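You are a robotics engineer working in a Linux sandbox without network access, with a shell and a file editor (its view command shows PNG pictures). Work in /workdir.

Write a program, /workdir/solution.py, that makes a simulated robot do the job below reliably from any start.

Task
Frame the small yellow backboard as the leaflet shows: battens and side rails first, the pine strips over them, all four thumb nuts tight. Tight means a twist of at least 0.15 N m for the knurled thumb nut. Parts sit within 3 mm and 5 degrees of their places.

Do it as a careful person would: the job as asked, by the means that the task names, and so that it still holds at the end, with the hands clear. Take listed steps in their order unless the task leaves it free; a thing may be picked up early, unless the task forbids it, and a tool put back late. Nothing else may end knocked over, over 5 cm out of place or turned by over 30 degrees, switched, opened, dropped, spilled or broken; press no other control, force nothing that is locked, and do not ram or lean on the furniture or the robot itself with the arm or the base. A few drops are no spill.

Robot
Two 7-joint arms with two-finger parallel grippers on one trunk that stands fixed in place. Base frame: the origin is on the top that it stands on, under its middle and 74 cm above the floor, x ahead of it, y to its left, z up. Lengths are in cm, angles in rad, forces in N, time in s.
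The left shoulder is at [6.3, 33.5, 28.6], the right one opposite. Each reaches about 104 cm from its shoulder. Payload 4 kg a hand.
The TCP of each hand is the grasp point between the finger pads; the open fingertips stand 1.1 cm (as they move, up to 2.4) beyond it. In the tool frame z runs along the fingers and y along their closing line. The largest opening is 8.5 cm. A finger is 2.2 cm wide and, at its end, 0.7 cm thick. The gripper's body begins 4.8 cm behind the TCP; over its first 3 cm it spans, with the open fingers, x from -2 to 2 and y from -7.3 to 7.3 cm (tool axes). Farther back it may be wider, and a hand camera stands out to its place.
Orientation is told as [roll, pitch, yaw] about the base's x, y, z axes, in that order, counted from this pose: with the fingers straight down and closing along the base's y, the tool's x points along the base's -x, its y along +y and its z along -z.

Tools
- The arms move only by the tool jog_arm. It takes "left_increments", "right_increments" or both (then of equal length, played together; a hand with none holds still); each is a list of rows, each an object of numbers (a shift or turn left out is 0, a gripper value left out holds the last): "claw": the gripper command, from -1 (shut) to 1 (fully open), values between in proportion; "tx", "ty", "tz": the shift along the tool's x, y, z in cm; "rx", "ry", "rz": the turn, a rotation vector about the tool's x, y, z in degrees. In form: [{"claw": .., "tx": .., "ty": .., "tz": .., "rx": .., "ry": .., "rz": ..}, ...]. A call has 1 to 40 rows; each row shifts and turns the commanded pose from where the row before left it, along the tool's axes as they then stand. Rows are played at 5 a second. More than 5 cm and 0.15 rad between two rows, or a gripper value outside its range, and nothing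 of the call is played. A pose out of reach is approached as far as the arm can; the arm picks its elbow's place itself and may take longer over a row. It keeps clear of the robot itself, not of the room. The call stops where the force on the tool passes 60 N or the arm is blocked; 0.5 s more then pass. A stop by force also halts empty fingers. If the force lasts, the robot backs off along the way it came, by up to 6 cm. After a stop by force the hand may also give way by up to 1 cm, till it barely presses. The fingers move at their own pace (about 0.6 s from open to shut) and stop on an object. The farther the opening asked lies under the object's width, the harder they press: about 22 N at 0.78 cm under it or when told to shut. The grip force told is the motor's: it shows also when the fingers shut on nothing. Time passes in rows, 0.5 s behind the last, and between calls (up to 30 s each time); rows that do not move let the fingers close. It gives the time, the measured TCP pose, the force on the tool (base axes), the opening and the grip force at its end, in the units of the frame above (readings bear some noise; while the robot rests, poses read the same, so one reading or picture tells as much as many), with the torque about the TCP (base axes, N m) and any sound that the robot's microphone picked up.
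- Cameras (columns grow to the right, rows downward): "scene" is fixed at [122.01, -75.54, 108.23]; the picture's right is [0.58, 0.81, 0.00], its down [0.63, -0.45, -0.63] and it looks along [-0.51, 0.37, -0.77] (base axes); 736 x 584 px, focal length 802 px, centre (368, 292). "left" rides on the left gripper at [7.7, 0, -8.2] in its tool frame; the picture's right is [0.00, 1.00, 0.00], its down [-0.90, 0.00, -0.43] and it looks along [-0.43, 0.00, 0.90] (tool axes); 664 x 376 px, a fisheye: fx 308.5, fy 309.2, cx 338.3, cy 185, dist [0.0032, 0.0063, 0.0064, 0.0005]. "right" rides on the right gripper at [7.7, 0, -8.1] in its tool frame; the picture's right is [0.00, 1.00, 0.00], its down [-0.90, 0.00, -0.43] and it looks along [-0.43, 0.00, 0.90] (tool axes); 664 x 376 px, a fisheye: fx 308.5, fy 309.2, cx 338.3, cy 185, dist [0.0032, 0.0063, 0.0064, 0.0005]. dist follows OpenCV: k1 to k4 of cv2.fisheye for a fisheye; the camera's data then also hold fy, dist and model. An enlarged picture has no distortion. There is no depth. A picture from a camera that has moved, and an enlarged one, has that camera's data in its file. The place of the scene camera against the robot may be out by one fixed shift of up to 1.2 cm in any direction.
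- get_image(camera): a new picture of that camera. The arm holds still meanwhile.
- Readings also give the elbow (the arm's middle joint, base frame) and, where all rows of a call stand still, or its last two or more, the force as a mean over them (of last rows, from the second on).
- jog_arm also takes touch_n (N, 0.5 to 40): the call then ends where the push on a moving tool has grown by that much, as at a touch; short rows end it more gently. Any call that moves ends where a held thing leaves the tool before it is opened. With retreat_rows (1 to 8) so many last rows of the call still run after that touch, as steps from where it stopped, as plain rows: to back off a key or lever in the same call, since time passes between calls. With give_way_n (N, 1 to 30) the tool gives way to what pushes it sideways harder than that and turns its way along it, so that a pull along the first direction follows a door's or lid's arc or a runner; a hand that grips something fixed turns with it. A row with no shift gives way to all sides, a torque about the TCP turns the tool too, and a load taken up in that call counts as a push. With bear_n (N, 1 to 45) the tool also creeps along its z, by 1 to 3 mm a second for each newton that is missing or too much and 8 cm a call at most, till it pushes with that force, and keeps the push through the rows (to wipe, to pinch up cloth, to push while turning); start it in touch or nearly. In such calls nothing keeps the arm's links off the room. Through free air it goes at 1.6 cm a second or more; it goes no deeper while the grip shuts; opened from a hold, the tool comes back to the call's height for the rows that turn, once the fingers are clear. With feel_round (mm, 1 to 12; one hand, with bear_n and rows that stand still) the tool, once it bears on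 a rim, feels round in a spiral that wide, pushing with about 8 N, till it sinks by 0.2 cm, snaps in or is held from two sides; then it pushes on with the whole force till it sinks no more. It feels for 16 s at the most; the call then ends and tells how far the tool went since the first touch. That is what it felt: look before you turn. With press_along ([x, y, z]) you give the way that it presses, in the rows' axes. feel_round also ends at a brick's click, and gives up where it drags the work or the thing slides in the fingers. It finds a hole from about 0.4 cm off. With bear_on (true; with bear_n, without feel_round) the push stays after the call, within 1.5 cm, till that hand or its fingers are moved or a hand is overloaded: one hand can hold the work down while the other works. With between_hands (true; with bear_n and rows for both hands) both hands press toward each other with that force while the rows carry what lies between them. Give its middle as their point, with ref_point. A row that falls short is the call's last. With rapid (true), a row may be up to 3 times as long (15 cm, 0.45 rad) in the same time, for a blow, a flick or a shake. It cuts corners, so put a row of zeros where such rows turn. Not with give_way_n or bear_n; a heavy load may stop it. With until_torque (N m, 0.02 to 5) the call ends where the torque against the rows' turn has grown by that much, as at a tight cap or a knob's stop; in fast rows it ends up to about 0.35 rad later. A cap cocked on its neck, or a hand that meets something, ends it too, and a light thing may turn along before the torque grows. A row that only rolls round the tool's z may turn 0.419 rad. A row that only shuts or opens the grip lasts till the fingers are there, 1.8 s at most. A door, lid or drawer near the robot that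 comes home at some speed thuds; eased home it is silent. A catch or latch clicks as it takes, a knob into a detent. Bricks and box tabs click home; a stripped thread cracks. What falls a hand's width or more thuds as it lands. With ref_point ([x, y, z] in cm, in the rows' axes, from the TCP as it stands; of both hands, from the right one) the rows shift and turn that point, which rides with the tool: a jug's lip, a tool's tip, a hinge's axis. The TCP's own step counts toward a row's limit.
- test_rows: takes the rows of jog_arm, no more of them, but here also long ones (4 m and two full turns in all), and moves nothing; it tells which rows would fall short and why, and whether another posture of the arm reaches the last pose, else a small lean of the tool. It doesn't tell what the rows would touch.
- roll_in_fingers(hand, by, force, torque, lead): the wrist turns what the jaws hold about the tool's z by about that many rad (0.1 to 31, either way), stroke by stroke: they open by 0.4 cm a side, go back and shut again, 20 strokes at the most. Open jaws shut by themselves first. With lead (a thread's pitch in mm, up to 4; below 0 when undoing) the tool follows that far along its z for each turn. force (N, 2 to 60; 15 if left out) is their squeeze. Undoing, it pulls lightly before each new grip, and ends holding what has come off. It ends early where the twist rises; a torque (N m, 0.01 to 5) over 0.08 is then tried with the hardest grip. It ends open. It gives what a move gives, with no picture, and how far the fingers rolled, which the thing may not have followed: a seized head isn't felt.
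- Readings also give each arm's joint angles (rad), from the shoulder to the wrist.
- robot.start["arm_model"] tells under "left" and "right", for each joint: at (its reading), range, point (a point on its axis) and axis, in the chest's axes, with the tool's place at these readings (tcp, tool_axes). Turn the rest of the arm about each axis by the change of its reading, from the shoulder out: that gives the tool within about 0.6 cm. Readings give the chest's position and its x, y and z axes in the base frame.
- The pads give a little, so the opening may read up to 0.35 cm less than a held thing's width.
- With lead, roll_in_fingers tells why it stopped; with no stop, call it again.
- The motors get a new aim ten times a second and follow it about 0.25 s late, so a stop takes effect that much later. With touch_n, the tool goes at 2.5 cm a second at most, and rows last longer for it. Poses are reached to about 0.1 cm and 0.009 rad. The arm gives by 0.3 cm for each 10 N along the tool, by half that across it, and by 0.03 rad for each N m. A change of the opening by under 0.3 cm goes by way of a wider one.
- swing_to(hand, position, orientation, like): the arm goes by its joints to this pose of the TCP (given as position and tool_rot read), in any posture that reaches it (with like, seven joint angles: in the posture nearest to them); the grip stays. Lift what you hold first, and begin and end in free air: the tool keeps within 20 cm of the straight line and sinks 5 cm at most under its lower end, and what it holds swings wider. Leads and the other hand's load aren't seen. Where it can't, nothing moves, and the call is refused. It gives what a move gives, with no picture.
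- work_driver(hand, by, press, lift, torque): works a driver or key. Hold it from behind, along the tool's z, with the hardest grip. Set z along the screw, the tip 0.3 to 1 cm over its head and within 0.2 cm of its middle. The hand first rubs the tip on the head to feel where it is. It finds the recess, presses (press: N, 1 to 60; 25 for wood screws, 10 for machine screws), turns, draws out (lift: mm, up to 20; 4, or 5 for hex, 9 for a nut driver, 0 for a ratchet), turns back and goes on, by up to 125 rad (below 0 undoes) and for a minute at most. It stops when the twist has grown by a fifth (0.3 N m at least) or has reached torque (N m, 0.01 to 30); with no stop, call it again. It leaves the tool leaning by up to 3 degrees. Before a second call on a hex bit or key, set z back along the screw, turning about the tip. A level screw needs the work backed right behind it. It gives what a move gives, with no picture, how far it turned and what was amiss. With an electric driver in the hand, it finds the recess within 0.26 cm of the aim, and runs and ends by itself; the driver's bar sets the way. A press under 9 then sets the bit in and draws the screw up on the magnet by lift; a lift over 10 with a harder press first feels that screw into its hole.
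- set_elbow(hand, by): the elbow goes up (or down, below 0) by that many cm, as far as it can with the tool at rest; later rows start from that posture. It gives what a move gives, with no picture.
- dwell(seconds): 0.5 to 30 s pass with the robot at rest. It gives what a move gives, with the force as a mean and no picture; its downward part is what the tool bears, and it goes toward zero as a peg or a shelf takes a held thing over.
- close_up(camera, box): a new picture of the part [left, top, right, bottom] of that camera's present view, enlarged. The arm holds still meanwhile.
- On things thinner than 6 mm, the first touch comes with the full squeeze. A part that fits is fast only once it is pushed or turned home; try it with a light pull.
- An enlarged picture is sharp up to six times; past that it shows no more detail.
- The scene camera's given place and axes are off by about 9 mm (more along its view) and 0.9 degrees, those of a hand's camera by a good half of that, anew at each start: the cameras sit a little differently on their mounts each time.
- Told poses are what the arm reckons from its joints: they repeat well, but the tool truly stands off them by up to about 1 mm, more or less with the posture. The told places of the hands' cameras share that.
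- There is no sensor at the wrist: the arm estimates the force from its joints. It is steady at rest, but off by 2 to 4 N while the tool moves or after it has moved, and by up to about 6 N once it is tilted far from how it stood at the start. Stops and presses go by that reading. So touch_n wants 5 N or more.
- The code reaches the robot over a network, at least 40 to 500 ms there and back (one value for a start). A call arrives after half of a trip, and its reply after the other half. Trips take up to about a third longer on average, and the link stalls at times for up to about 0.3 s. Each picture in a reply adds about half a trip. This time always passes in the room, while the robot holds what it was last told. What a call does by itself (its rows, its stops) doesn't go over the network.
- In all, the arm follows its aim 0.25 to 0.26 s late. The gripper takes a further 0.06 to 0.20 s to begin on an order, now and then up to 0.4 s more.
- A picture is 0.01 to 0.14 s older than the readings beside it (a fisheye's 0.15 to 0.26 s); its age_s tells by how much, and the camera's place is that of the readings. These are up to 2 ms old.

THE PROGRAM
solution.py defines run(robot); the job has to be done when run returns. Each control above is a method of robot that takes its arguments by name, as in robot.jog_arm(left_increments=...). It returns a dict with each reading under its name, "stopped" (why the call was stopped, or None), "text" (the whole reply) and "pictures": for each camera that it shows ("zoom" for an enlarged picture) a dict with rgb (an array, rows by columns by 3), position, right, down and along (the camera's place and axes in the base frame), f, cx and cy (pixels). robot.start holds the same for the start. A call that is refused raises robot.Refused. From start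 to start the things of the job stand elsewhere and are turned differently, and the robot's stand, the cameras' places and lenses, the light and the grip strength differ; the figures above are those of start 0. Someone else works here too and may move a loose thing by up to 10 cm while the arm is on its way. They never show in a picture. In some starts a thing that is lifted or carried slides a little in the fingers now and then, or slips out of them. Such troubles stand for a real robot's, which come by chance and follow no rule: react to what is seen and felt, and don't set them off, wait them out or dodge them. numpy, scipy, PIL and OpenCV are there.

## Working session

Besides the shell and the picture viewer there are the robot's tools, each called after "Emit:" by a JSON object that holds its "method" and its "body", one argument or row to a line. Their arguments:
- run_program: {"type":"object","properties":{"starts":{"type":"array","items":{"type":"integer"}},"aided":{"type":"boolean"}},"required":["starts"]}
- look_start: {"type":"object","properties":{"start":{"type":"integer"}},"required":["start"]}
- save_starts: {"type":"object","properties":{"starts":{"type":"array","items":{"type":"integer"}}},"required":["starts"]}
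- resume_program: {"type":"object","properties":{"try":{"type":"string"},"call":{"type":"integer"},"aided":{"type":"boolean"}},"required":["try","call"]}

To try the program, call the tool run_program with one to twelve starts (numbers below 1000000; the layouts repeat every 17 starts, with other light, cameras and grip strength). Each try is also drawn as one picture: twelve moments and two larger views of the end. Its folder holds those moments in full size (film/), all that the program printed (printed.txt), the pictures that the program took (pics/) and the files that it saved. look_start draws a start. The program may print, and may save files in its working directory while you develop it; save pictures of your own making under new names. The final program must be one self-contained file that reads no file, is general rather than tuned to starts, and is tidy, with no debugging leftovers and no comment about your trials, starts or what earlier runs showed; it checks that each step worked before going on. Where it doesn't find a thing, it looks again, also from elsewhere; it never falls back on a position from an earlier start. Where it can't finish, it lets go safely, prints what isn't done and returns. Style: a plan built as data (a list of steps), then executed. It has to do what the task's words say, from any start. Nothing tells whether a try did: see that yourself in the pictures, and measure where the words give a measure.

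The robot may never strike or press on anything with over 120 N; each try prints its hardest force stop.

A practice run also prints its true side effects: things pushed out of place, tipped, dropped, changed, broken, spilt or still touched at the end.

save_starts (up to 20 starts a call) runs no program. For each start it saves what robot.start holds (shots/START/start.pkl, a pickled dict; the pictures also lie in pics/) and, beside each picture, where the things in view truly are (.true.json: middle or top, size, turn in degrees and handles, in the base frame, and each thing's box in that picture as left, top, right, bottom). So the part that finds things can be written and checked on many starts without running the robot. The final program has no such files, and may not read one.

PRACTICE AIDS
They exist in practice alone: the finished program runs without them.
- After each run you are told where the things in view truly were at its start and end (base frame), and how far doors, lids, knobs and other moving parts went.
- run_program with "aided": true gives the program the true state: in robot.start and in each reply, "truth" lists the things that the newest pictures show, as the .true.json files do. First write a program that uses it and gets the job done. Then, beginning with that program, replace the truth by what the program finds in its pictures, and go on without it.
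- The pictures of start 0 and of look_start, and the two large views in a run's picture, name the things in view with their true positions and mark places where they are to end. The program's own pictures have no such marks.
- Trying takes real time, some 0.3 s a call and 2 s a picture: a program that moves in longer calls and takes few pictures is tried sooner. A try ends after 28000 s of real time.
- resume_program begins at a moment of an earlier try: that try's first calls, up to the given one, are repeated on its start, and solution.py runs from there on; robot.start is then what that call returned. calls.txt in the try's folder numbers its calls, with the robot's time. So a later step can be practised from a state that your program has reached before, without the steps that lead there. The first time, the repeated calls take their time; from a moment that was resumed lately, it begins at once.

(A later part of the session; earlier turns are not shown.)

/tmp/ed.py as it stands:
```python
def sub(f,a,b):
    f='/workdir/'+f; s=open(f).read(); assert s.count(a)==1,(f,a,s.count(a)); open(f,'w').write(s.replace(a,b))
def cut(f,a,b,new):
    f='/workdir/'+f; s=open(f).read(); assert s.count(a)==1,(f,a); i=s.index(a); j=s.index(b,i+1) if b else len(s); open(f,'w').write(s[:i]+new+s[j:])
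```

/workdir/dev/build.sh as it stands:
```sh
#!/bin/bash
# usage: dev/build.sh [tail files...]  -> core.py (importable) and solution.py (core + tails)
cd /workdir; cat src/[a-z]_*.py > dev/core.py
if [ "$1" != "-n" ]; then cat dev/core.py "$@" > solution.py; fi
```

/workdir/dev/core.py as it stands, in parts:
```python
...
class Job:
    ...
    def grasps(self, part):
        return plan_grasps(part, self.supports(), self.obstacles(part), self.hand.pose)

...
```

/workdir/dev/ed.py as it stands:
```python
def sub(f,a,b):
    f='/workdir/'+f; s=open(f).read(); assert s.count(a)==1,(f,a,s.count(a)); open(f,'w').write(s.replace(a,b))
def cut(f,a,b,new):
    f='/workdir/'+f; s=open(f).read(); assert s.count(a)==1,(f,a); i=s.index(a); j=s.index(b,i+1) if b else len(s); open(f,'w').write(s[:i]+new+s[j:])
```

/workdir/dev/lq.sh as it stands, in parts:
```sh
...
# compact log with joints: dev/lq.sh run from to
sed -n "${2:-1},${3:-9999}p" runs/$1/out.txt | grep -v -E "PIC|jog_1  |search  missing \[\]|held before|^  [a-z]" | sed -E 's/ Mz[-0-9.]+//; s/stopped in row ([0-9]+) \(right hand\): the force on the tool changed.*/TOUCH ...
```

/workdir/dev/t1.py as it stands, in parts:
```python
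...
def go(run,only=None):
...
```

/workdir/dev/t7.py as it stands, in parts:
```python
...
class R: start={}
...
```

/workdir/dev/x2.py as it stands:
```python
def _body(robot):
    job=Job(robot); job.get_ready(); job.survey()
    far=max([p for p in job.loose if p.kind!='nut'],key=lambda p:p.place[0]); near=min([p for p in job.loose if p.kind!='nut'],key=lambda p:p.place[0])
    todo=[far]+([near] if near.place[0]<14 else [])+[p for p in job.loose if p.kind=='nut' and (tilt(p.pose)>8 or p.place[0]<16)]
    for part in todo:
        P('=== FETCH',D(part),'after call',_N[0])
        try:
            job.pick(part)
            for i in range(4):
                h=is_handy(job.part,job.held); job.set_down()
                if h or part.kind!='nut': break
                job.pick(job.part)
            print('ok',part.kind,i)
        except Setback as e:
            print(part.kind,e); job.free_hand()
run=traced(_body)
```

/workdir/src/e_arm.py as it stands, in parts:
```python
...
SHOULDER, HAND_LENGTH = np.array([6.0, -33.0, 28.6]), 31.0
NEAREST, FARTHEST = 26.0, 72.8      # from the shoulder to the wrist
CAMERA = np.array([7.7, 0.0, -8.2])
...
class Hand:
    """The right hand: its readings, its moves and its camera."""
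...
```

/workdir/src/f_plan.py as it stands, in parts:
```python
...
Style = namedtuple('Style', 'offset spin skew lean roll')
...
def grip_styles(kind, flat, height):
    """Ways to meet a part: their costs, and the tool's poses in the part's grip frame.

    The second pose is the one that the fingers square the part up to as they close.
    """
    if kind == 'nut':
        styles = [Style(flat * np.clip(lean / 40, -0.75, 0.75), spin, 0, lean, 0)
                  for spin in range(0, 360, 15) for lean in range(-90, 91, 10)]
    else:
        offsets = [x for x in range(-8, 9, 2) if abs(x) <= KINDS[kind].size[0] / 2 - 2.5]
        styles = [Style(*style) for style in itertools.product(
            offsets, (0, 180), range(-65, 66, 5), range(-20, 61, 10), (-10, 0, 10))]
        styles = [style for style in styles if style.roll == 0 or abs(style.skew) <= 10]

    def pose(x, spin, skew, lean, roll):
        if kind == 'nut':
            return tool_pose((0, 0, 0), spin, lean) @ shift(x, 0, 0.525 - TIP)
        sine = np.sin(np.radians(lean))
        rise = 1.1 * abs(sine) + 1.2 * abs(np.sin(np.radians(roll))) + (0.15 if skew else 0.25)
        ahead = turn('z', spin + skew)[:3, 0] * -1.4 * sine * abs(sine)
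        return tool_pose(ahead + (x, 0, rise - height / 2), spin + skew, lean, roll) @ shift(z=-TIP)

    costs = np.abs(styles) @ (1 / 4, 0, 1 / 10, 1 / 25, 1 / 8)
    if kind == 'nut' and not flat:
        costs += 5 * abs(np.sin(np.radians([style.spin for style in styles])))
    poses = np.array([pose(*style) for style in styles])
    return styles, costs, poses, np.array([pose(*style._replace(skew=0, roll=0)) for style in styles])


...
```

```bash
cd /workdir/dev; cat > e.py <<'E'
from ed import *
f='src/f_plan.py'
sub(f,"""        styles = [Style(flat * np.clip(lean / 40, -0.75, 0.75), spin, 0, lean, 0)
                  for spin in range(0, 360, 15) for lean in range(-90, 91, 10)]
""","""        styles = [Style(offset, spin, 0, lean, 0) for spin in range(0, 360, 15) for lean in range(-90, 91, 10)
                  for offset in ([np.clip(lean / 40, -0.75, 0.75)] if flat else (-0.6, 0, 0.6))]
""")
sub(f,"""        costs += 5 * abs(np.sin(np.radians([style.spin for style in styles])))
""","""        costs += [4 * abs(np.sin(np.radians(style.spin))) + abs(style.offset) for style in styles]
""")
sub('src/e_arm.py',"NEAREST, FARTHEST = 26.0,","NEAREST, FARTHEST = 25.0,")
E
python e.py; ./build.sh -n; python t7.py | head -16; cat > t8.py <<'E'
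from t7 import *
import t1
for r in sys.argv[1:]:
    import io,contextlib
    j=t1.go(r,only=[]); j.hand=Hand(R()); j.hand.readings={'right_position':[52,-20,25],'right_tool_rot':[0,0,2.6]}
    pickle.dump(dict(board=j.board.pose,wb=j.work_board.pose,loose=[(p.kind,p.pose,p.score) for p in j.loose],done=[]),open(f'/workdir/runs/tmp/L{int(r.split("start")[1])%17}.pkl','wb'))
E
timeout 570 python t8.py 010_start{17,19,20,21,22,24,26,28,29,30,31,32} 011_start{35,40} 2>&1 | cut -c1-220
```

```text
nut [ 11.3 -18.    1.1] h-115 T44
   c7.3 x-0.8,2.1 y6 l17 r-11 d26 sk0 o4.3 left0
   c8.2 x-0.8,1.9 y4 l26 r-12 d29 sk0 o4.3 left10
   c8.8 x-0.8,1.9 y358 l36 r0 d28 sk0 o4.3 left20
   c9.4 x-0.7,2.4 y17 l9 r-21 d28 sk0 o4.3 left0
   c9.7 x-0.8,2.4 y14 l19 r-22 d31 sk0 o3.7 left0
   c9.8 x-0.1,2.4 y17 l9 r-21 d29 sk0 o3.2 left0
nut [ 11.  -18.1   0.8] h-124 T24
   c6.9 x-0.7,2.1 y357 l27 r-7 d26 sk0 o4.3 left0
   c7.3 x-0.8,2.1 y355 l37 r-8 d30 sk0 o4.3 left0
   c8.2 x-0.7,2.3 y10 l19 r-12 d27 sk0 o4.3 left0
   c9.0 x0.7,2.1 y177 l-27 r7 d26 sk0 o4.3 left20
   c9.0 x0.7,2.5 y205 l-12 r17 d27 sk0 o4.3 left0
   c9.1 x0.7,2.3 y190 l-19 r12 d27 sk0 o4.3 left10
long strip [ 92.1 -14.5   2.1] h105 T11
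   c9.4 x-1.0,1.8 y162 l50 r9 d72 sk50 o8.2 left0
010_start17 0 done0 7s missing [] weak []
010_start19 0 done0 8s missing [] weak []
010_start20 0 done0 9s missing [] weak []
010_start21 0 done0 10s missing [] weak []
010_start22 0 done0 11s missing [] weak []
010_start24 0 done0 11s missing [] weak []
010_start26 0 done0 14s missing [] weak ['side rail[ 76.84 -23.1    1.86] h80 T1 s0.62', 'nut[ 27.68 -29.03   1.48] h1 T0 s0.70']
010_start28 0 done0 19s missing [] weak ['side rail[ 76.57 -17.08   1.89] h-90 T0 s0.69']  MISSED side rail[ 27.5 -17.    1.8] yaw90.0 T0  MISSED nut[ 11.3 -18.    1.1] yaw180.0 T45  GHOST side rail[ 27.73 -17.19   2.61]
010_start29 0 done0 9s missing [] weak []
010_start30 0 done0 9s missing [] weak []
010_start31 0 done0 10s missing [] weak []
010_start32 0 done0 12s missing [] weak []
011_start35 0 done0 23s missing [] weak ['side rail[ 76.42 -16.93   1.82] h90 T0 s0.69', 'batten[ 70.92 -16.94   1.78] h90 T0 s0.68', 'batten[ 32.93 -16.98   1.85] h90 T0 s0.66', 'nut[ 43.32 -25.57   1.52] h-0 T0 s0.66']
011_start40 0 done0 14s missing [] weak []
```

```bash
cd /workdir; dev/build.sh dev/trace.py dev/x2.py
```

```text
(no output)
```

Emit:
{"method": "run_program", "body": {
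  "starts": [172,176,174,178,181,185,186,175],
  "aided": true
}}

```text
start 172: the program ran to its end; ended at 117 s after 56 calls; force stops 0; side effects: none; picture: runs/017_start172/film.png
truly, at the start (base frame, cm): small yellow backboard middle [52.0, -12.5, 3.4], turned 0.0 degrees; yellow frame batten middle [33.0, -17.0, 1.8], turned 90.0 degrees; yellow frame batten middle [71.0, -17.0, 1.8], turned 90.0 degrees; brown side rail middle [27.5, -17.0, 1.8], turned 90.0 degrees; brown side rail middle [76.2, -18.5, 1.8], turned 95.0 degrees; short pine cover strip middle [22.0, -17.0, 1.5], turned 90.0 degrees; short pine cover strip middle [82.0, -17.0, 1.5], turned 90.0 degrees; long pine cover strip middle [10.4, -15.2, 1.2], turned -89.0 degrees; long pine cover strip middle [92.4, -14.3, 1.4], turned -74.0 degrees; knurled thumb nut middle [39.1, -35.7, 0.6], turned 124.0 degrees; knurled thumb nut middle [32.4, -35.2, 0.6], turned -121.0 degrees; knurled thumb nut middle [67.3, -35.7, 0.6], turned 120.0 degrees; knurled thumb nut middle [61.3, -30.5, 1.5], turned 83.0 degrees; picture frame leaflet middle [58.5, 14.6, 13.3], turned 5.0 degrees; frame work board middle [52.0, -17.0, 0.5], turned 0.0 degrees
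truly, at the end (base frame, cm): small yellow backboard middle [52.0, -12.5, 3.4], turned 0.0 degrees; yellow frame batten middle [34.0, -13.2, 1.8], turned 91.0 degrees; yellow frame batten middle [71.0, -17.0, 1.8], turned 90.0 degrees; brown side rail middle [27.5, -17.0, 1.8], turned 90.0 degrees; brown side rail middle [76.2, -18.5, 1.8], turned 95.0 degrees; short pine cover strip middle [22.0, -17.0, 1.5], turned 90.0 degrees; short pine cover strip middle [82.0, -17.0, 1.5], turned 90.0 degrees; long pine cover strip middle [10.4, -15.2, 1.2], turned -94.0 degrees; long pine cover strip middle [57.3, -27.4, 1.5], turned 16.0 degrees; knurled thumb nut middle [39.1, -35.7, 0.6], turned 124.0 degrees; knurled thumb nut middle [32.4, -35.2, 0.6], turned -121.0 degrees; knurled thumb nut middle [67.3, -35.7, 0.6], turned 120.0 degrees; knurled thumb nut middle [61.3, -30.5, 1.5], turned 83.0 degrees; frame work board middle [52.0, -17.0, 0.5], turned 0.0 degrees
ok long strip 0
long strip there is no room to lay the long strip down

start 176: the program ran to its end; ended at 112 s after 57 calls; force stops 0; side effects: none; picture: runs/017_start176/film.png
truly, at the start (base frame, cm): small yellow backboard middle [52.0, -12.5, 3.4], turned 0.0 degrees; yellow frame batten middle [33.0, -17.0, 1.8], turned 90.0 degrees; yellow frame batten middle [71.0, -17.0, 1.8], turned 90.0 degrees; brown side rail middle [27.5, -17.0, 1.8], turned 90.0 degrees; brown side rail middle [76.6, -24.6, 1.8], turned -98.0 degrees; short pine cover strip middle [22.8, -20.1, 1.5], turned 96.0 degrees; short pine cover strip middle [82.0, -17.0, 1.5], turned 90.0 degrees; long pine cover strip middle [14.0, -9.1, 1.5], turned -102.0 degrees; long pine cover strip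 middle [98.5, -14.4, 0.6], turned 100.0 degrees; knurled thumb nut middle [43.6, -30.8, 1.5], turned 104.0 degrees; knurled thumb nut middle [36.7, -35.7, 0.6], turned 128.0 degrees; knurled thumb nut middle [69.1, -36.0, 0.6], turned 5.0 degrees; knurled thumb nut middle [54.8, -32.1, 1.5], turned 161.0 degrees; picture frame leaflet middle [58.9, 14.4, 13.3], turned -6.0 degrees; frame work board middle [52.0, -17.0, 0.5], turned 0.0 degrees
truly, at the end (base frame, cm): small yellow backboard middle [52.0, -12.5, 3.4], turned 0.0 degrees; yellow frame batten middle [33.0, -17.0, 1.8], turned 90.0 degrees; yellow frame batten middle [71.0, -17.0, 1.8], turned 90.0 degrees; brown side rail middle [27.5, -17.0, 1.8], turned 90.0 degrees; brown side rail middle [76.6, -24.6, 1.8], turned -98.0 degrees; short pine cover strip middle [22.8, -20.1, 1.5], turned 96.0 degrees; short pine cover strip middle [82.0, -17.0, 1.5], turned 90.0 degrees; long pine cover strip middle [49.4, -25.9, 1.5], turned 180.0 degrees; long pine cover strip middle [103.4, -15.6, 0.6], turned 34.0 degrees; knurled thumb nut middle [43.6, -30.8, 1.5], turned 104.0 degrees; knurled thumb nut middle [36.7, -35.7, 0.6], turned 128.0 degrees; knurled thumb nut middle [69.1, -36.0, 0.6], turned 5.0 degrees; knurled thumb nut middle [54.8, -32.1, 1.5], turned 161.0 degrees; frame work board middle [52.0, -17.0, 0.5], turned 0.0 degrees; picture frame leaflet middle [58.9, 14.4, 13.3], turned -6.0 degrees
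long strip there is no room to lay the long strip down
ok long strip 0

start 174: the program ran to its end; ended at 79 s after 39 calls; force stops 0; side effects: none; picture: runs/017_start174/film.png
truly, at the start (base frame, cm): small yellow backboard middle [52.0, -12.5, 3.4], turned 0.0 degrees; yellow frame batten middle [33.0, -17.0, 1.8], turned 90.0 degrees; yellow frame batten middle [71.0, -17.0, 1.8], turned 90.0 degrees; brown side rail middle [27.5, -17.0, 1.8], turned 90.0 degrees; brown side rail middle [76.5, -17.0, 1.8], turned 90.0 degrees; short pine cover strip middle [22.0, -17.0, 1.5], turned 90.0 degrees; short pine cover strip middle [82.3, -24.8, 1.5], turned 96.0 degrees; long pine cover strip middle [16.5, -17.0, 1.5], turned 90.0 degrees; long pine cover strip middle [97.2, -14.8, 1.2], turned 147.0 degrees; knurled thumb nut middle [41.4, -35.3, 0.6], turned -152.0 degrees; knurled thumb nut middle [49.4, -25.9, 1.5], turned -110.0 degrees; knurled thumb nut middle [61.3, -31.2, 1.5], turned 38.0 degrees; knurled thumb nut middle [66.2, -30.4, 1.5], turned -166.0 degrees; picture frame leaflet middle [44.1, 15.4, 13.3], turned 8.0 degrees; frame work board middle [52.0, -17.0, 0.5], turned 0.0 degrees
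truly, at the end (base frame, cm): small yellow backboard middle [52.0, -12.5, 3.4], turned 0.0 degrees; yellow frame batten middle [33.0, -17.0, 1.8], turned 90.0 degrees; yellow frame batten middle [71.0, -17.0, 1.8], turned 90.0 degrees; brown side rail middle [27.5, -17.0, 1.8], turned 90.0 degrees; brown side rail middle [76.5, -17.0, 1.8], turned 90.0 degrees; short pine cover strip middle [22.0, -17.0, 1.5], turned 90.0 degrees; short pine cover strip middle [82.3, -24.8, 1.5], turned 96.0 degrees; long pine cover strip middle [16.5, -17.0, 1.5], turned 90.0 degrees; long pine cover strip middle [97.3, -14.7, 1.2], turned 155.0 degrees; knurled thumb nut middle [41.4, -35.3, 0.6], turned -152.0 degrees; knurled thumb nut middle [49.4, -25.9, 1.5], turned -110.0 degrees; knurled thumb nut middle [61.3, -31.2, 1.5], turned 38.0 degrees; knurled thumb nut middle [66.2, -30.4, 1.5], turned -166.0 degrees; frame work board middle [52.0, -17.0, 0.5], turned 0.0 degrees; picture frame leaflet middle [44.1, 15.4, 13.3], turned 8.0 degrees
long strip there is no room to lay the long strip down

start 178: the program ran to its end; ended at 89 s after 41 calls; force stops 0; side effects: none; picture: runs/017_start178/film.png
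truly, at the start (base frame, cm): small yellow backboard middle [52.0, -12.5, 3.4], turned 0.0 degrees; yellow frame batten middle [33.0, -17.0, 1.8], turned 90.0 degrees; yellow frame batten middle [71.0, -17.0, 1.8], turned 90.0 degrees; brown side rail middle [27.5, -17.0, 1.8], turned 90.0 degrees; brown side rail middle [76.5, -17.0, 1.8], turned 90.0 degrees; short pine cover strip middle [23.0, -22.4, 1.5], turned -85.0 degrees; short pine cover strip middle [82.0, -17.0, 1.5], turned 90.0 degrees; long pine cover strip middle [15.2, -11.7, 1.5], turned 102.0 degrees; long pine cover strip middle [97.8, -22.2, 1.1], turned 125.0 degrees; knurled thumb nut middle [45.3, -26.0, 1.5], turned 34.0 degrees; knurled thumb nut middle [50.6, -30.3, 1.5], turned 37.0 degrees; knurled thumb nut middle [56.5, -29.6, 1.5], turned 109.0 degrees; knurled thumb nut middle [77.9, -32.4, 1.5], turned 6.0 degrees; picture frame leaflet middle [51.3, 16.5, 13.3], turned 6.0 degrees; frame work board middle [52.0, -17.0, 0.5], turned 0.0 degrees
truly, at the end (base frame, cm): small yellow backboard middle [52.0, -12.5, 3.4], turned 0.0 degrees; yellow frame batten middle [33.0, -17.0, 1.8], turned 90.0 degrees; yellow frame batten middle [71.0, -17.0, 1.8], turned 90.0 degrees; brown side rail middle [27.5, -17.0, 1.8], turned 90.0 degrees; brown side rail middle [76.5, -17.0, 1.8], turned 90.0 degrees; short pine cover strip middle [23.0, -22.4, 1.5], turned -85.0 degrees; short pine cover strip middle [82.0, -17.0, 1.5], turned 90.0 degrees; long pine cover strip middle [15.2, -11.7, 1.5], turned 102.0 degrees; long pine cover strip middle [98.2, -22.4, 1.2], turned 155.0 degrees; knurled thumb nut middle [45.3, -26.0, 1.5], turned 34.0 degrees; knurled thumb nut middle [50.6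, -30.3, 1.5], turned 37.0 degrees; knurled thumb nut middle [56.5, -29.6, 1.5], turned 109.0 degrees; knurled thumb nut middle [77.9, -32.4, 1.5], turned 6.0 degrees; frame work board middle [52.0, -17.0, 0.5], turned 0.0 degrees; picture frame leaflet middle [51.3, 16.5, 13.3], turned 6.0 degrees
long strip there is no room to lay the long strip down

start 181: the program ran to its end; ended at 144 s after 60 calls; force stops 0; side effects: none; picture: runs/017_start181/film.png
truly, at the start (base frame, cm): small yellow backboard middle [52.1, -14.8, 3.4], turned -179.0 degrees; yellow frame batten middle [33.0, -17.0, 1.8], turned 90.0 degrees; yellow frame batten middle [71.0, -17.0, 1.8], turned 90.0 degrees; brown side rail middle [27.5, -17.0, 1.8], turned 90.0 degrees; brown side rail middle [76.5, -17.0, 1.8], turned 90.0 degrees; short pine cover strip middle [22.0, -17.0, 1.5], turned 90.0 degrees; short pine cover strip middle [85.6, -21.6, 1.5], turned 93.0 degrees; long pine cover strip middle [16.5, -17.0, 1.5], turned 90.0 degrees; long pine cover strip middle [90.5, -16.1, 1.5], turned -89.0 degrees; knurled thumb nut middle [11.3, -18.0, 1.1], turned 180.0 degrees; knurled thumb nut middle [46.9, -35.8, 0.6], turned 70.0 degrees; knurled thumb nut middle [56.6, -36.2, 0.6], turned 90.0 degrees; knurled thumb nut middle [63.7, -31.4, 1.5], turned -3.0 degrees; picture frame leaflet middle [50.5, 16.3, 13.3], turned -2.0 degrees; frame work board middle [52.0, -17.0, 0.5], turned 0.0 degrees
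truly, at the end (base frame, cm): small yellow backboard middle [52.1, -14.8, 3.4], turned -179.0 degrees; yellow frame batten middle [33.0, -17.0, 1.8], turned 90.0 degrees; yellow frame batten middle [71.0, -17.0, 1.8], turned 90.0 degrees; brown side rail middle [27.5, -17.0, 1.8], turned 90.0 degrees; brown side rail middle [76.4, -16.9, 1.8], turned 89.0 degrees; short pine cover strip middle [22.0, -17.0, 1.5], turned 90.0 degrees; short pine cover strip middle [81.1, -20.3, 1.5], turned 61.0 degrees; long pine cover strip middle [16.5, -17.0, 1.5], turned 90.0 degrees; long pine cover strip middle [49.1, -29.1, 1.5], turned -178.0 degrees; knurled thumb nut middle [11.3, -18.1, 1.1], turned 166.0 degrees; knurled thumb nut middle [46.9, -35.8, 0.6], turned 70.0 degrees; knurled thumb nut middle [56.6, -36.2, 0.6], turned 90.0 degrees; knurled thumb nut middle [63.7, -31.4, 1.5], turned -3.0 degrees; frame work board middle [52.0, -17.0, 0.5], turned 0.0 degrees; picture frame leaflet middle [50.5, 16.3, 13.3], turned -2.0 degrees
ok long strip 0
nut there is no room to lay the nut down

start 185: the program ran to its end; ended at 106 s after 59 calls; force stops 0; side effects: none; picture: runs/017_start185/film.png
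truly, at the start (base frame, cm): small yellow backboard middle [52.9, -12.5, 3.4], turned 2.0 degrees; yellow frame batten middle [34.0, -17.6, 1.8], turned 92.0 degrees; yellow frame batten middle [72.0, -16.5, 1.8], turned 92.0 degrees; brown side rail middle [28.5, -17.7, 1.8], turned 92.0 degrees; brown side rail middle [77.5, -16.3, 1.8], turned 92.0 degrees; short pine cover strip middle [23.0, -17.9, 1.5], turned 92.0 degrees; short pine cover strip middle [95.9, -13.1, 1.1], turned -70.0 degrees; long pine cover strip middle [17.1, -22.8, 1.5], turned 90.0 degrees; long pine cover strip middle [87.7, -10.2, 1.5], turned 97.0 degrees; knurled thumb nut middle [46.3, -26.2, 1.5], turned 1.0 degrees; knurled thumb nut middle [39.6, -34.4, 0.8], turned 74.0 degrees; knurled thumb nut middle [54.3, -28.3, 1.5], turned 176.0 degrees; knurled thumb nut middle [62.8, -31.6, 1.5], turned -82.0 degrees; picture frame leaflet middle [60.8, 12.7, 13.3], turned 0.0 degrees; frame work board middle [53.0, -17.0, 0.5], turned 2.0 degrees
truly, at the end (base frame, cm): small yellow backboard middle [52.9, -12.5, 3.4], turned 2.0 degrees; yellow frame batten middle [34.0, -17.6, 1.8], turned 92.0 degrees; yellow frame batten middle [72.0, -16.5, 1.8], turned 92.0 degrees; brown side rail middle [28.5, -17.7, 1.8], turned 92.0 degrees; brown side rail middle [77.5, -16.3, 1.8], turned 92.0 degrees; short pine cover strip middle [23.0, -17.9, 1.5], turned 92.0 degrees; short pine cover strip middle [103.5, -17.6, 0.6], turned -79.0 degrees; long pine cover strip middle [17.1, -22.8, 1.5], turned 90.0 degrees; long pine cover strip middle [87.7, -10.2, 1.5], turned 97.0 degrees; knurled thumb nut middle [46.3, -26.2, 1.5], turned 1.0 degrees; knurled thumb nut middle [40.4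, -30.9, 1.5], turned 98.0 degrees; knurled thumb nut middle [54.3, -28.3, 1.5], turned 176.0 degrees; knurled thumb nut middle [62.8, -31.6, 1.5], turned -82.0 degrees; frame work board middle [53.0, -17.0, 0.5], turned 2.0 degrees
short strip the fingers missed the short strip
ok nut 0

start 186: the program ran to its end; ended at 90 s after 39 calls; force stops 0; side effects: none; picture: runs/017_start186/film.png
truly, at the start (base frame, cm): small yellow backboard middle [52.0, -12.5, 3.4], turned 0.0 degrees; yellow frame batten middle [33.0, -17.0, 1.8], turned 90.0 degrees; yellow frame batten middle [71.0, -17.0, 1.8], turned 90.0 degrees; brown side rail middle [28.8, -9.5, 1.8], turned -91.0 degrees; brown side rail middle [76.5, -17.0, 1.8], turned 90.0 degrees; short pine cover strip middle [22.0, -17.0, 1.5], turned 90.0 degrees; short pine cover strip middle [82.0, -17.0, 1.5], turned 90.0 degrees; long pine cover strip middle [16.5, -17.0, 1.5], turned 90.0 degrees; long pine cover strip middle [94.1, -23.8, 1.2], turned 110.0 degrees; knurled thumb nut middle [38.0, -35.8, 0.6], turned 153.0 degrees; knurled thumb nut middle [48.5, -28.2, 1.5], turned 0.0 degrees; knurled thumb nut middle [71.2, -35.7, 0.6], turned 126.0 degrees; knurled thumb nut middle [57.4, -34.4, 0.6], turned -17.0 degrees; picture frame leaflet middle [58.7, 15.4, 13.3], turned -11.0 degrees; frame work board middle [52.0, -17.0, 0.5], turned 0.0 degrees
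truly, at the end (base frame, cm): small yellow backboard middle [52.0, -12.5, 3.4], turned 0.0 degrees; yellow frame batten middle [33.0, -17.0, 1.8], turned 90.0 degrees; yellow frame batten middle [71.0, -17.0, 1.8], turned 90.0 degrees; brown side rail middle [28.8, -9.5, 1.8], turned -91.0 degrees; brown side rail middle [76.5, -17.0, 1.8], turned 90.0 degrees; short pine cover strip middle [22.0, -17.0, 1.5], turned 90.0 degrees; short pine cover strip middle [82.0, -17.0, 1.5], turned 90.0 degrees; long pine cover strip middle [16.5, -17.0, 1.5], turned 90.0 degrees; long pine cover strip middle [94.4, -23.9, 1.3], turned 150.0 degrees; knurled thumb nut middle [38.0, -35.8, 0.6], turned 153.0 degrees; knurled thumb nut middle [48.5, -28.2, 1.5], turned 0.0 degrees; knurled thumb nut middle [71.2, -35.7, 0.6], turned 126.0 degrees; knurled thumb nut middle [57.4, -34.4, 0.6], turned -17.0 degrees; frame work board middle [52.0, -17.0, 0.5], turned 0.0 degrees
long strip there is no room to lay the long strip down

start 175: the program ran to its end; ended at 99 s after 51 calls; force stops 0; side effects: none; picture: runs/017_start175/film.png
truly, at the start (base frame, cm): small yellow backboard middle [52.0, -12.5, 3.4], turned 0.0 degrees; yellow frame batten middle [33.0, -17.0, 1.8], turned 90.0 degrees; yellow frame batten middle [71.0, -17.0, 1.8], turned 90.0 degrees; brown side rail middle [27.5, -17.0, 1.8], turned 90.0 degrees; brown side rail middle [76.5, -17.0, 1.8], turned 90.0 degrees; short pine cover strip middle [22.0, -17.0, 1.5], turned 90.0 degrees; short pine cover strip middle [83.5, -9.9, 1.5], turned 71.0 degrees; long pine cover strip middle [10.7, -14.9, 1.2], turned -84.0 degrees; long pine cover strip middle [90.8, -11.9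, 1.5], turned -91.0 degrees; knurled thumb nut middle [52.9, -36.0, 0.6], turned -16.0 degrees; knurled thumb nut middle [28.7, -31.9, 1.5], turned -52.0 degrees; knurled thumb nut middle [55.5, -28.2, 1.5], turned 0.0 degrees; knurled thumb nut middle [62.3, -31.9, 1.5], turned -62.0 degrees; picture frame leaflet middle [55.0, 13.8, 13.3], turned -3.0 degrees; frame work board middle [52.0, -17.0, 0.5], turned 0.0 degrees
truly, at the end (base frame, cm): small yellow backboard middle [53.4, -12.9, 3.4], turned 0.0 degrees; yellow frame batten middle [34.4, -17.5, 1.8], turned 90.0 degrees; yellow frame batten middle [72.4, -17.3, 1.8], turned 90.0 degrees; brown side rail middle [28.9, -17.6, 1.8], turned 90.0 degrees; brown side rail middle [77.9, -17.2, 1.8], turned 90.0 degrees; short pine cover strip middle [23.4, -17.6, 1.5], turned 90.0 degrees; short pine cover strip middle [84.9, -10.1, 1.5], turned 71.0 degrees; long pine cover strip middle [12.2, -15.9, 0.6], turned -90.0 degrees; long pine cover strip middle [92.3, -11.7, 1.5], turned -120.0 degrees; knurled thumb nut middle [52.9, -36.0, 0.6], turned -16.0 degrees; knurled thumb nut middle [30.2, -32.4, 1.5], turned -52.0 degrees; knurled thumb nut middle [57.0, -28.6, 1.5], turned 0.0 degrees; knurled thumb nut middle [63.8, -32.2, 1.5], turned -61.0 degrees; frame work board middle [53.4, -17.4, 0.5], turned 0.0 degrees
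long strip there is no room to lay the long strip down
long strip the fingers missed the long strip
```

```bash
cd /workdir; for s in 185 175 176; do echo "##### $s"; sed -n '/=== FETCH/,$p' runs/017_start$s/out.txt | grep -v -E "PIC|jog_1  |search  missing \[\]" | sed -E 's/ q\[[^]]*\]//; s/ Mz[-0-9.]+//; s/stopped in row ([0-9]+) \(right hand\): the force on the tool changed.*/TOUCH\1/; s/^   //; s/\/[0-9]+ / /' | cut -c1-170 | head -42; done; for s in 172 174 178 181 186; do echo "## $s"; grep -E "^ grasp|^ held|!!" runs/017_start$s/out.txt | cut -c1-170; done
```

```text
##### 185
=== FETCH short strip[95.93,-13.18,1.15] h110.4 T7 s0.86 after call 24
 grasp short strip[95.93,-13.18,1.15] h110.4 T7 s0.86 -> c11.5 [96.17,-13.21,2.17] yaw167.8 l53.3 r2.7 d72 o8.5 skew55 x-1.0
#26 jog_9  [87.65,-10.91,10.69] yaw168.1 l53.1 r3.2 d65 F[0.,-1.,0.] o8.51 t57 
 recheck short strip[95.98,-13.14,1.09] h110.3 T8 s0.80
 grasp short strip[95.98,-13.14,1.09] h110.3 T8 s0.80 -> c11.4 [94.15,-7.53,2.32] yaw169.0 l52.7 r4.3 d73 o8.5 skew55 x2.0
#30 jog_2  [85.79,-5.13,10.94] yaw169.2 l53.1 r4.5 d66 F[1.,-2.,-1.] o8.51 t60 
 recheck short strip[95.97,-13.15,1.13] h110.4 T8 s0.83
 grasp short strip[95.97,-13.15,1.13] h110.4 T8 s0.83 -> c11.4 [94.14,-7.55,2.38] yaw169.2 l52.3 r4.3 d73 o8.5 skew55 x2.0
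#34 jog_4  [94.11,-7.46,5.39] yaw169.3 l52.3 r4.7 d72 F[-1.,-2.,0.] o8.51 t63 
#35 jog_8 {'touch_n': 9.0} [94.18,-7.52,2.44] yaw169.0 l51.9 r4.3 d73 F[-1.,-1.,-2.] o8.51 t65 
#36 jog_15  [93.19,-7.17,3.24] yaw169.2 l52.1 r4.4 d72 F[0.,-2.,-3.] o0.00 t70 
 !! pick the fingers missed the short strip
#37 jog_2  [93.19,-7.17,3.23] yaw169.2 l52.1 r4.4 d72 F[-1.,-2.,-3.] o3.39 t72 
#38 jog_6  [93.15,-7.03,8.22] yaw169.2 l52.0 r4.3 d72 F[-1.,-1.,-2.] o3.39 t74 
=== FETCH nut[39.65,-34.4,0.82] h0.1 T24 s0.88 after call 38
 grasp nut[39.65,-34.4,0.82] h0.1 T24 s0.88 -> c2.8 [39.66,-35.31,2.82] yaw90.7 l-24.4 r0.0 d37 o4.3 skew0 x0.0
#40 jog_24  [39.8,-39.84,14.72] yaw90.7 l-24.4 r0.0 d42 F[-1.,1.,0.] o8.51 t79 
#43 jog_11  [44.76,-36.21,18.83] yaw160.9 l-24.5 r-0.5 d55 F[1.,2.,-1.] o8.51 t84 
 recheck batten[34.05,-17.55,1.71] h91.6 T0 s0.89; nut[39.68,-34.39,0.82] h-0.1 T24 s0.94
 grasp nut[39.68,-34.39,0.82] h-0.1 T24 s0.94 -> c2.9 [39.68,-35.29,2.82] yaw89.8 l-24.1 r0.0 d37 o4.3 skew0 x0.0
#47 jog_11  [39.63,-35.41,5.82] yaw89.8 l-23.9 r0.3 d37 F[0.,1.,0.] o4.31 t88 
#48 jog_2  [39.69,-35.32,5.81] yaw89.9 l-24.3 r0.0 d37 F[0.,0.,0.] o4.31 t89 
#49 jog_7 {'touch_n': 9.0} [39.69,-35.18,2.83] yaw89.9 l-24.3 r0.0 d37 F[0.,0.,0.] o4.31 t92 
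#50 jog_2  [39.71,-35.2,2.85] yaw90.1 l-24.0 r-0.4 d37 F[0.,0.,0.] o2.32 t93 
#51 jog_7  [39.65,-35.21,4.04] yaw90.1 l-23.9 r-0.4 d37 F[0.,1.,-2.] o2.32 t95 
#52 jog_4  [39.66,-35.22,5.87] yaw90.1 l-23.9 r-0.5 d37 F[-1.,1.,0.] o2.32 t97 
 held before [0.11,0.01,2.16] rot[0.1,0.1,89.9]
 held [0.12,-0.04,2.14] rot[-1.3,1.5,89.9] s0.97 handy=True
#56 jog_7  [40.34,-30.94,6.24] yaw119.9 l-0.2 r-2.0 d35 F[-1.,0.,-1.] o2.32 t100 
#57 jog_8 {'touch_n': 6.0} [40.32,-30.91,3.71] yaw119.9 l-0.1 r-1.6 d34 F[1.,-2.,0.] o2.32 t102 
#58 jog_2  [40.32,-30.91,3.7] yaw119.9 l-0.1 r-1.6 d34 F[0.,-2.,-2.] o3.72 t104 
#59 jog_6  [40.13,-30.97,8.69] yaw119.9 l-0.0 r-1.6 d35 F[1.,1.,-1.] o3.72 t106 
 set down nut[40.46,-30.96,1.5] h30.0 T0 s0.94
END real 173 cpu 20
##### 175
=== FETCH long strip[90.76,-11.88,1.49] h89.2 T0 s0.80 after call 24
 grasp long strip[90.76,-11.88,1.49] h89.2 T0 s0.80 -> c7.2 [90.44,-12.41,3.1] yaw239.3 l49.9 r0.1 d72 o5.8 skew-30 x-0.9
#26 jog_16  [86.11,-19.65,12.32] yaw239.5 l50.5 r0.5 d68 F[0.,1.,0.] o8.52 t55 
 recheck long strip[90.77,-11.88,1.45] h89.3 T0 s0.87
 grasp long strip[90.77,-11.88,1.45] h89.3 T0 s0.87 -> c7.0 [90.45,-12.42,3.05] yaw239.3 l50.0 r0.0 d73 o5.8 skew-30 x-0.9
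#30 jog_4  [90.38,-12.41,5.86] yaw239.3 l49.9 r0.1 d72 F[-3.,0.,-1.] o5.80 t57 
#31 jog_2  [90.53,-12.42,6.2] yaw238.8 l49.9 r-0.5 d73 F[-1.,2.,0.] o5.80 t59 
#32 jog_2  [90.45,-12.44,6.07] yaw239.4 l49.9 r0.2 d72 F[-1.,2.,0.] o5.84 t60 
#33 jog_8 {'touch_n': 9.0} [90.48,-12.32,2.99] yaw239.4 l49.9 r0.1 d73 F[-2.,2.,1.] o5.80 t62 
#34 jog_9  [90.28,-12.71,3.27] yaw239.3 l50.0 r0.1 d72 F[0.,2.,1.] o2.40 t65 
#35 jog_6  [90.25,-12.74,4.5] yaw239.4 l50.0 r0.2 d72 F[-2.,1.,-2.] o2.40 t67 
#36 jog_6  [90.27,-12.67,7.69] yaw239.4 l50.0 r0.2 d72 F[-1.,1.,-2.] o2.40 t69 
 held before [-0.92,0.02,1.97] rot[0.,-49.9,0.1]
 held [-0.56,0.01,1.99] rot[0.1,-50.2,-0.2] s0.77 handy=False
 !! set_down there is no room to lay the long strip down
 !! set_down there is no room to lay the long strip down
#39 jog_13 {'touch_n': 6.0} [90.3,-12.58,3.27] yaw239.3 l50.0 r0.2 d72 F[-2.,2.,1.] o2.40 t74 TOUCH12
#40 jog_2  [90.26,-12.68,3.28] yaw239.3 l50.0 r0.2 d72 F[-2.,2.,0.] o3.76 t76 
#41 jog_8  [89.09,-14.68,7.12] yaw239.4 l50.0 r0.2 d71 F[-1.,2.,-2.] o3.76 t78 
=== FETCH long strip[10.73,-14.85,1.24] h95.8 T17 s0.78 after call 41
 grasp long strip[10.73,-14.85,1.24] h95.8 T17 s0.78 -> c12.6 [10.33,-14.81,2.21] yaw346.9 l43.9 r7.5 d26 o8.5 skew64 x-1.0
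#43 jog_20  [17.41,-18.07,12.06] yaw347.4 l43.9 r8.0 d32 F[0.,2.,-1.] o8.52 t84 
 recheck long strip[10.74,-14.92,1.16] h95.8 T16 s0.79
 grasp long strip[10.74,-14.92,1.16] h95.8 T16 s0.79 -> c14.6 [10.57,-14.7,2.56] yaw43.2 l8.5 r-11.3 d26 o7.6 skew-49 x-0.2
#47 jog_12  [10.11,-14.25,5.52] yaw43.1 l8.7 r-11.4 d27 F[1.,-2.,-1.] o7.60 t89 
#48 jog_8 {'touch_n': 9.0} [10.64,-14.8,2.5] yaw43.5 l8.4 r-11.3 d26 F[2.,0.,-1.] o7.60 t91 
#49 jog_13  [10.38,-14.37,3.72] yaw43.7 l8.5 r-11.4 d27 F[-4.,0.,6.] o0.00 t95 
 !! pick the fingers missed the long strip
#50 jog_2  [10.39,-14.35,3.74] yaw43.7 l8.5 r-11.3 d27 F[1.,-1.,-1.] o3.40 t97 
#51 jog_6  [9.89,-13.9,8.43] yaw43.7 l8.4 r-11.3 d28 F[1.,0.,-2.] o3.40 t99 
END real 170 cpu 23
##### 176
=== FETCH long strip[98.51,-14.42,0.57] h99.7 T0 s0.92 after call 24
 grasp long strip[98.51,-14.42,0.57] h99.7 T0 s0.92 -> c12.8 [99.28,-18.29,1.77] yaw214.7 l60.0 r-0.0 d72 o8.5 skew-65 x0.8
#26 jog_14  [91.29,-23.7,9.24] yaw214.6 l59.8 r0.3 d64 F[-1.,0.,0.] o8.51 t57 
 recheck long strip[98.53,-14.38,0.6] h99.8 T0 s0.85
 grasp long strip[98.53,-14.38,0.6] h99.8 T0 s0.85 -> c11.9 [99.3,-18.26,1.64] yaw214.8 l60.0 r0.0 d72 o8.5 skew-65 x1.0
#30 jog_4  [99.25,-18.24,4.65] yaw214.3 l59.7 r-0.8 d72 F[-1.,0.,-1.] o8.51 t60 
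#31 jog_8 {'touch_n': 9.0} [99.47,-18.35,1.98] yaw215.6 l60.0 r0.8 d72 F[-1.,1.,3.] o8.51 t62 
#32 jog_15  [98.41,-18.92,2.33] yaw215.3 l60.4 r0.5 d71 F[0.,1.,0.] o2.39 t68 
#33 jog_7  [98.46,-18.94,3.52] yaw215.4 l60.3 r0.6 d71 F[0.,0.,-2.] o2.39 t70 
#34 jog_7  [98.46,-18.95,6.75] yaw215.3 l60.3 r0.5 d71 F[-1.,0.,-2.] o2.39 t72 
 held before [0.62,-0.18,5.35] rot[0.3,-60.,0.3]
 held [1.46,0.01,6.02] rot[0.1,-59.9,0.7] s0.93 handy=False
 !! set_down there is no room to lay the long strip down
 !! set_down there is no room to lay the long strip down
#37 jog_11 {'touch_n': 6.0} [98.46,-18.94,2.38] yaw215.4 l60.3 r0.6 d71 F[0.,0.,1.] o2.39 t78 
#38 jog_2  [98.45,-18.94,2.36] yaw215.3 l60.3 r0.5 d71 F[0.,0.,2.] o3.80 t79 
#39 jog_9  [96.29,-20.43,5.87] yaw215.3 l60.3 r0.5 d69 F[-1.,0.,-1.] o3.80 t81 
=== FETCH long strip[13.98,-9.1,1.51] h78.0 T0 s0.82 after call 39
 grasp long strip[13.98,-9.1,1.51] h78.0 T0 s0.82 -> c0.1 [13.98,-9.1,3.56] yaw258.0 l-0.0 r0.0 d26 o4.2 skew0 x-0.0
#41 jog_23  [14.01,-8.89,16.62] yaw258.0 l-0.1 r-0.1 d32 F[-1.,1.,1.] o8.51 t87 
 recheck long strip[13.99,-9.2,1.47] h77.9 T0 s0.88
 grasp long strip[13.99,-9.2,1.47] h77.9 T0 s0.88 -> c0.0 [13.99,-9.2,3.52] yaw257.9 l0.0 r-0.0 d26 o4.2 skew0 x0.0
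#45 set_ {'by': 15} [14.05,-8.92,16.62] yaw258.0 l-0.1 r-0.2 d32 F[-3.,1.,1.] o8.51 t90 
#46 jog_4  [13.99,-9.14,6.53] yaw257.6 l-0.1 r0.2 d27 F[-2.,1.,-2.] o4.19 t92 
#47 jog_8 {'touch_n': 9.0} [13.96,-9.18,3.54] yaw258.1 l-0.2 r0.2 d26 F[-1.,1.,-1.] o4.19 t94 
#48 jog_2  [13.98,-9.19,3.55] yaw258.2 l-0.0 r-0.2 d26 F[-1.,1.,-1.] o2.39 t96 
#49 jog_7  [14.03,-9.11,4.7] yaw258.1 l0.1 r-0.2 d26 F[-1.,1.,-3.] o2.39 t98 
#50 jog_4  [13.96,-9.19,6.6] yaw258.1 l0.1 r-0.2 d27 F[-3.,-1.,-1.] o2.39 t99 
 held before [-0.01,0.02,2.07] rot[0.2,0.2,0.1]
 held [0.08,0.02,2.02] rot[0.3,-0.2,0.2] s0.93 handy=True
#54 jog_22  [49.37,-26.08,6.19] yaw179.9 l0.6 r0.2 d44 F[-2.,3.,-3.] o2.39 t106 
#55 jog_8 {'touch_n': 6.0} [49.26,-25.98,3.64] yaw179.9 l-0.2 r0.3 d44 F[-2.,0.,-4.] o2.39 t108 
#56 jog_2  [49.29,-25.97,3.64] yaw179.9 l-0.2 r0.4 d44 F[-1.,1.,-3.] o3.80 t110 
#57 jog_8  [49.25,-25.89,8.64] yaw179.9 l-0.0 r0.3 d45 F[-3.,1.,-3.] o3.80 t112 
 set down long strip[49.33,-26.01,1.5] h-0.3 T0 s0.88
END real 190 cpu 22
## 172
 grasp long strip[92.81,-14.27,1.28] h105.5 T11 s0.81 -> c10.9 [93.04,-14.27,2.35] yaw162.2 l49.8 r7.9 d73 o8.2 skew50 x-1.0
 grasp long strip[92.47,-14.24,1.41] h105.9 T11 s0.92 -> c11.0 [91.57,-10.4,2.69] yaw168.4 l39.5 r3.1 d72 o8.5 skew60 x1.7
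 held before [1.63,-0.01,5.18] rot[-0.2,-50.3,0.1]
 held [2.64,-0.11,5.11] rot[0.2,-42.1,-0.9] s0.69 handy=False
 grasp long strip[10.5,-15.13,1.21] h90.6 T90 s0.82 -> c9.0 [10.55,-14.47,3.69] yaw265.6 l-20.0 r-0.1 d30 o3.2 skew-5 x0.3
 grasp long strip[10.42,-15.08,1.21] h90.8 T90 s0.84 -> c8.9 [10.47,-14.43,3.69] yaw265.8 l-20.0 r-0.0 d30 o3.2 skew-5 x0.3
 held before [0.23,-0.03,2.72] rot[-89.,15.6,15.6]
 held [0.23,-0.03,2.72] rot[-89.,15.6,15.6] UNSEEN handy=False
 !! set_down there is no room to lay the long strip down
 !! set_down there is no room to lay the long strip down
## 174
 grasp long strip[97.07,-14.79,1.31] h146.8 T4 s0.89 -> c5.7 [96.13,-14.63,3.37] yaw148.4 l56.6 r-8.1 d72 o4.2 skew9 x-1.0
 grasp long strip[97.16,-14.82,1.19] h146.7 T3 s0.85 -> c5.7 [96.21,-14.64,3.24] yaw148.9 l57.2 r-7.4 d72 o4.2 skew9 x-1.0
 held before [-1.11,-0.02,1.8] rot[0.,-60.,0.]
 held [-1.24,0.,1.99] rot[-0.4,-60.7,0.6] s0.88 handy=False
 !! set_down there is no room to lay the long strip down
 !! set_down there is no room to lay the long strip down
## 178
 grasp long strip[97.92,-22.31,1.2] h124.9 T4 s0.83 -> c7.4 [97.5,-22.07,2.69] yaw157.1 l56.0 r2.6 d72 o5.8 skew30 x-1.0
 grasp long strip[97.89,-22.28,1.04] h124.8 T3 s0.87 -> c7.4 [97.44,-22.03,2.52] yaw156.9 l56.9 r2.5 d72 o5.8 skew30 x-1.0
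 held before [-1.05,-0.02,1.7] rot[-0.3,-59.7,-0.2]
 held [-0.87,0.01,1.9] rot[-0.2,-59.6,-0.1] s0.80 handy=False
 !! set_down there is no room to lay the long strip down
 !! set_down there is no room to lay the long strip down
## 181
 grasp long strip[90.52,-16.14,1.52] h91.4 T0 s0.80 -> c11.1 [90.12,-12.52,3.19] yaw231.5 l40.0 r0.1 d72 o6.8 skew-40 x-3.8
 grasp long strip[90.54,-16.18,1.47] h91.5 T0 s0.93 -> c10.9 [90.13,-12.56,3.13] yaw231.5 l40.0 r0.0 d72 o6.8 skew-40 x-3.8
 held before [-3.73,-0.05,-0.2] rot[-0.2,-40.2,-0.1]
 held [-3.91,0.21,-0.06] rot[0.8,-39.7,-2.4] s0.84 handy=False
 grasp nut[11.39,-17.96,1.08] h-64.9 T45 s0.80 -> c6.5 [11.14,-17.61,3.14] yaw6.7 l15.6 r-11.0 d26 o4.3 skew0 x-0.8
 grasp nut[11.42,-18.01,1.09] h-64.0 T46 s0.92 -> c6.3 [11.14,-17.66,3.14] yaw6.5 l14.7 r-11.1 d26 o4.3 skew0 x-0.8
 held before [-0.7,0.03,1.99] rot[-35.5,-52.2,62.2]
 held [-0.56,-0.03,2.06] rot[-35.1,-50.4,62.2] s0.79 handy=False
 !! set_down there is no room to lay the nut down
 !! set_down there is no room to lay the nut down
## 186
 grasp long strip[94.46,-23.63,1.1] h109.7 T6 s0.67 -> c8.4 [94.28,-23.44,2.46] yaw154.1 l54.8 r5.0 d71 o6.8 skew40 x-1.0
 grasp long strip[94.33,-23.67,1.2] h109.6 T7 s0.75 -> c8.4 [94.16,-23.48,2.56] yaw154.4 l54.0 r5.5 d71 o6.8 skew40 x-1.0
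 held before [-1.11,-0.08,1.7] rot[0.1,-60.4,0.3]
 held [-0.49,-0.09,1.8] rot[0.5,-57.5,-0.3] s0.73 handy=False
 !! set_down there is no room to lay the long strip down
 !! set_down there is no room to lay the long strip down
```

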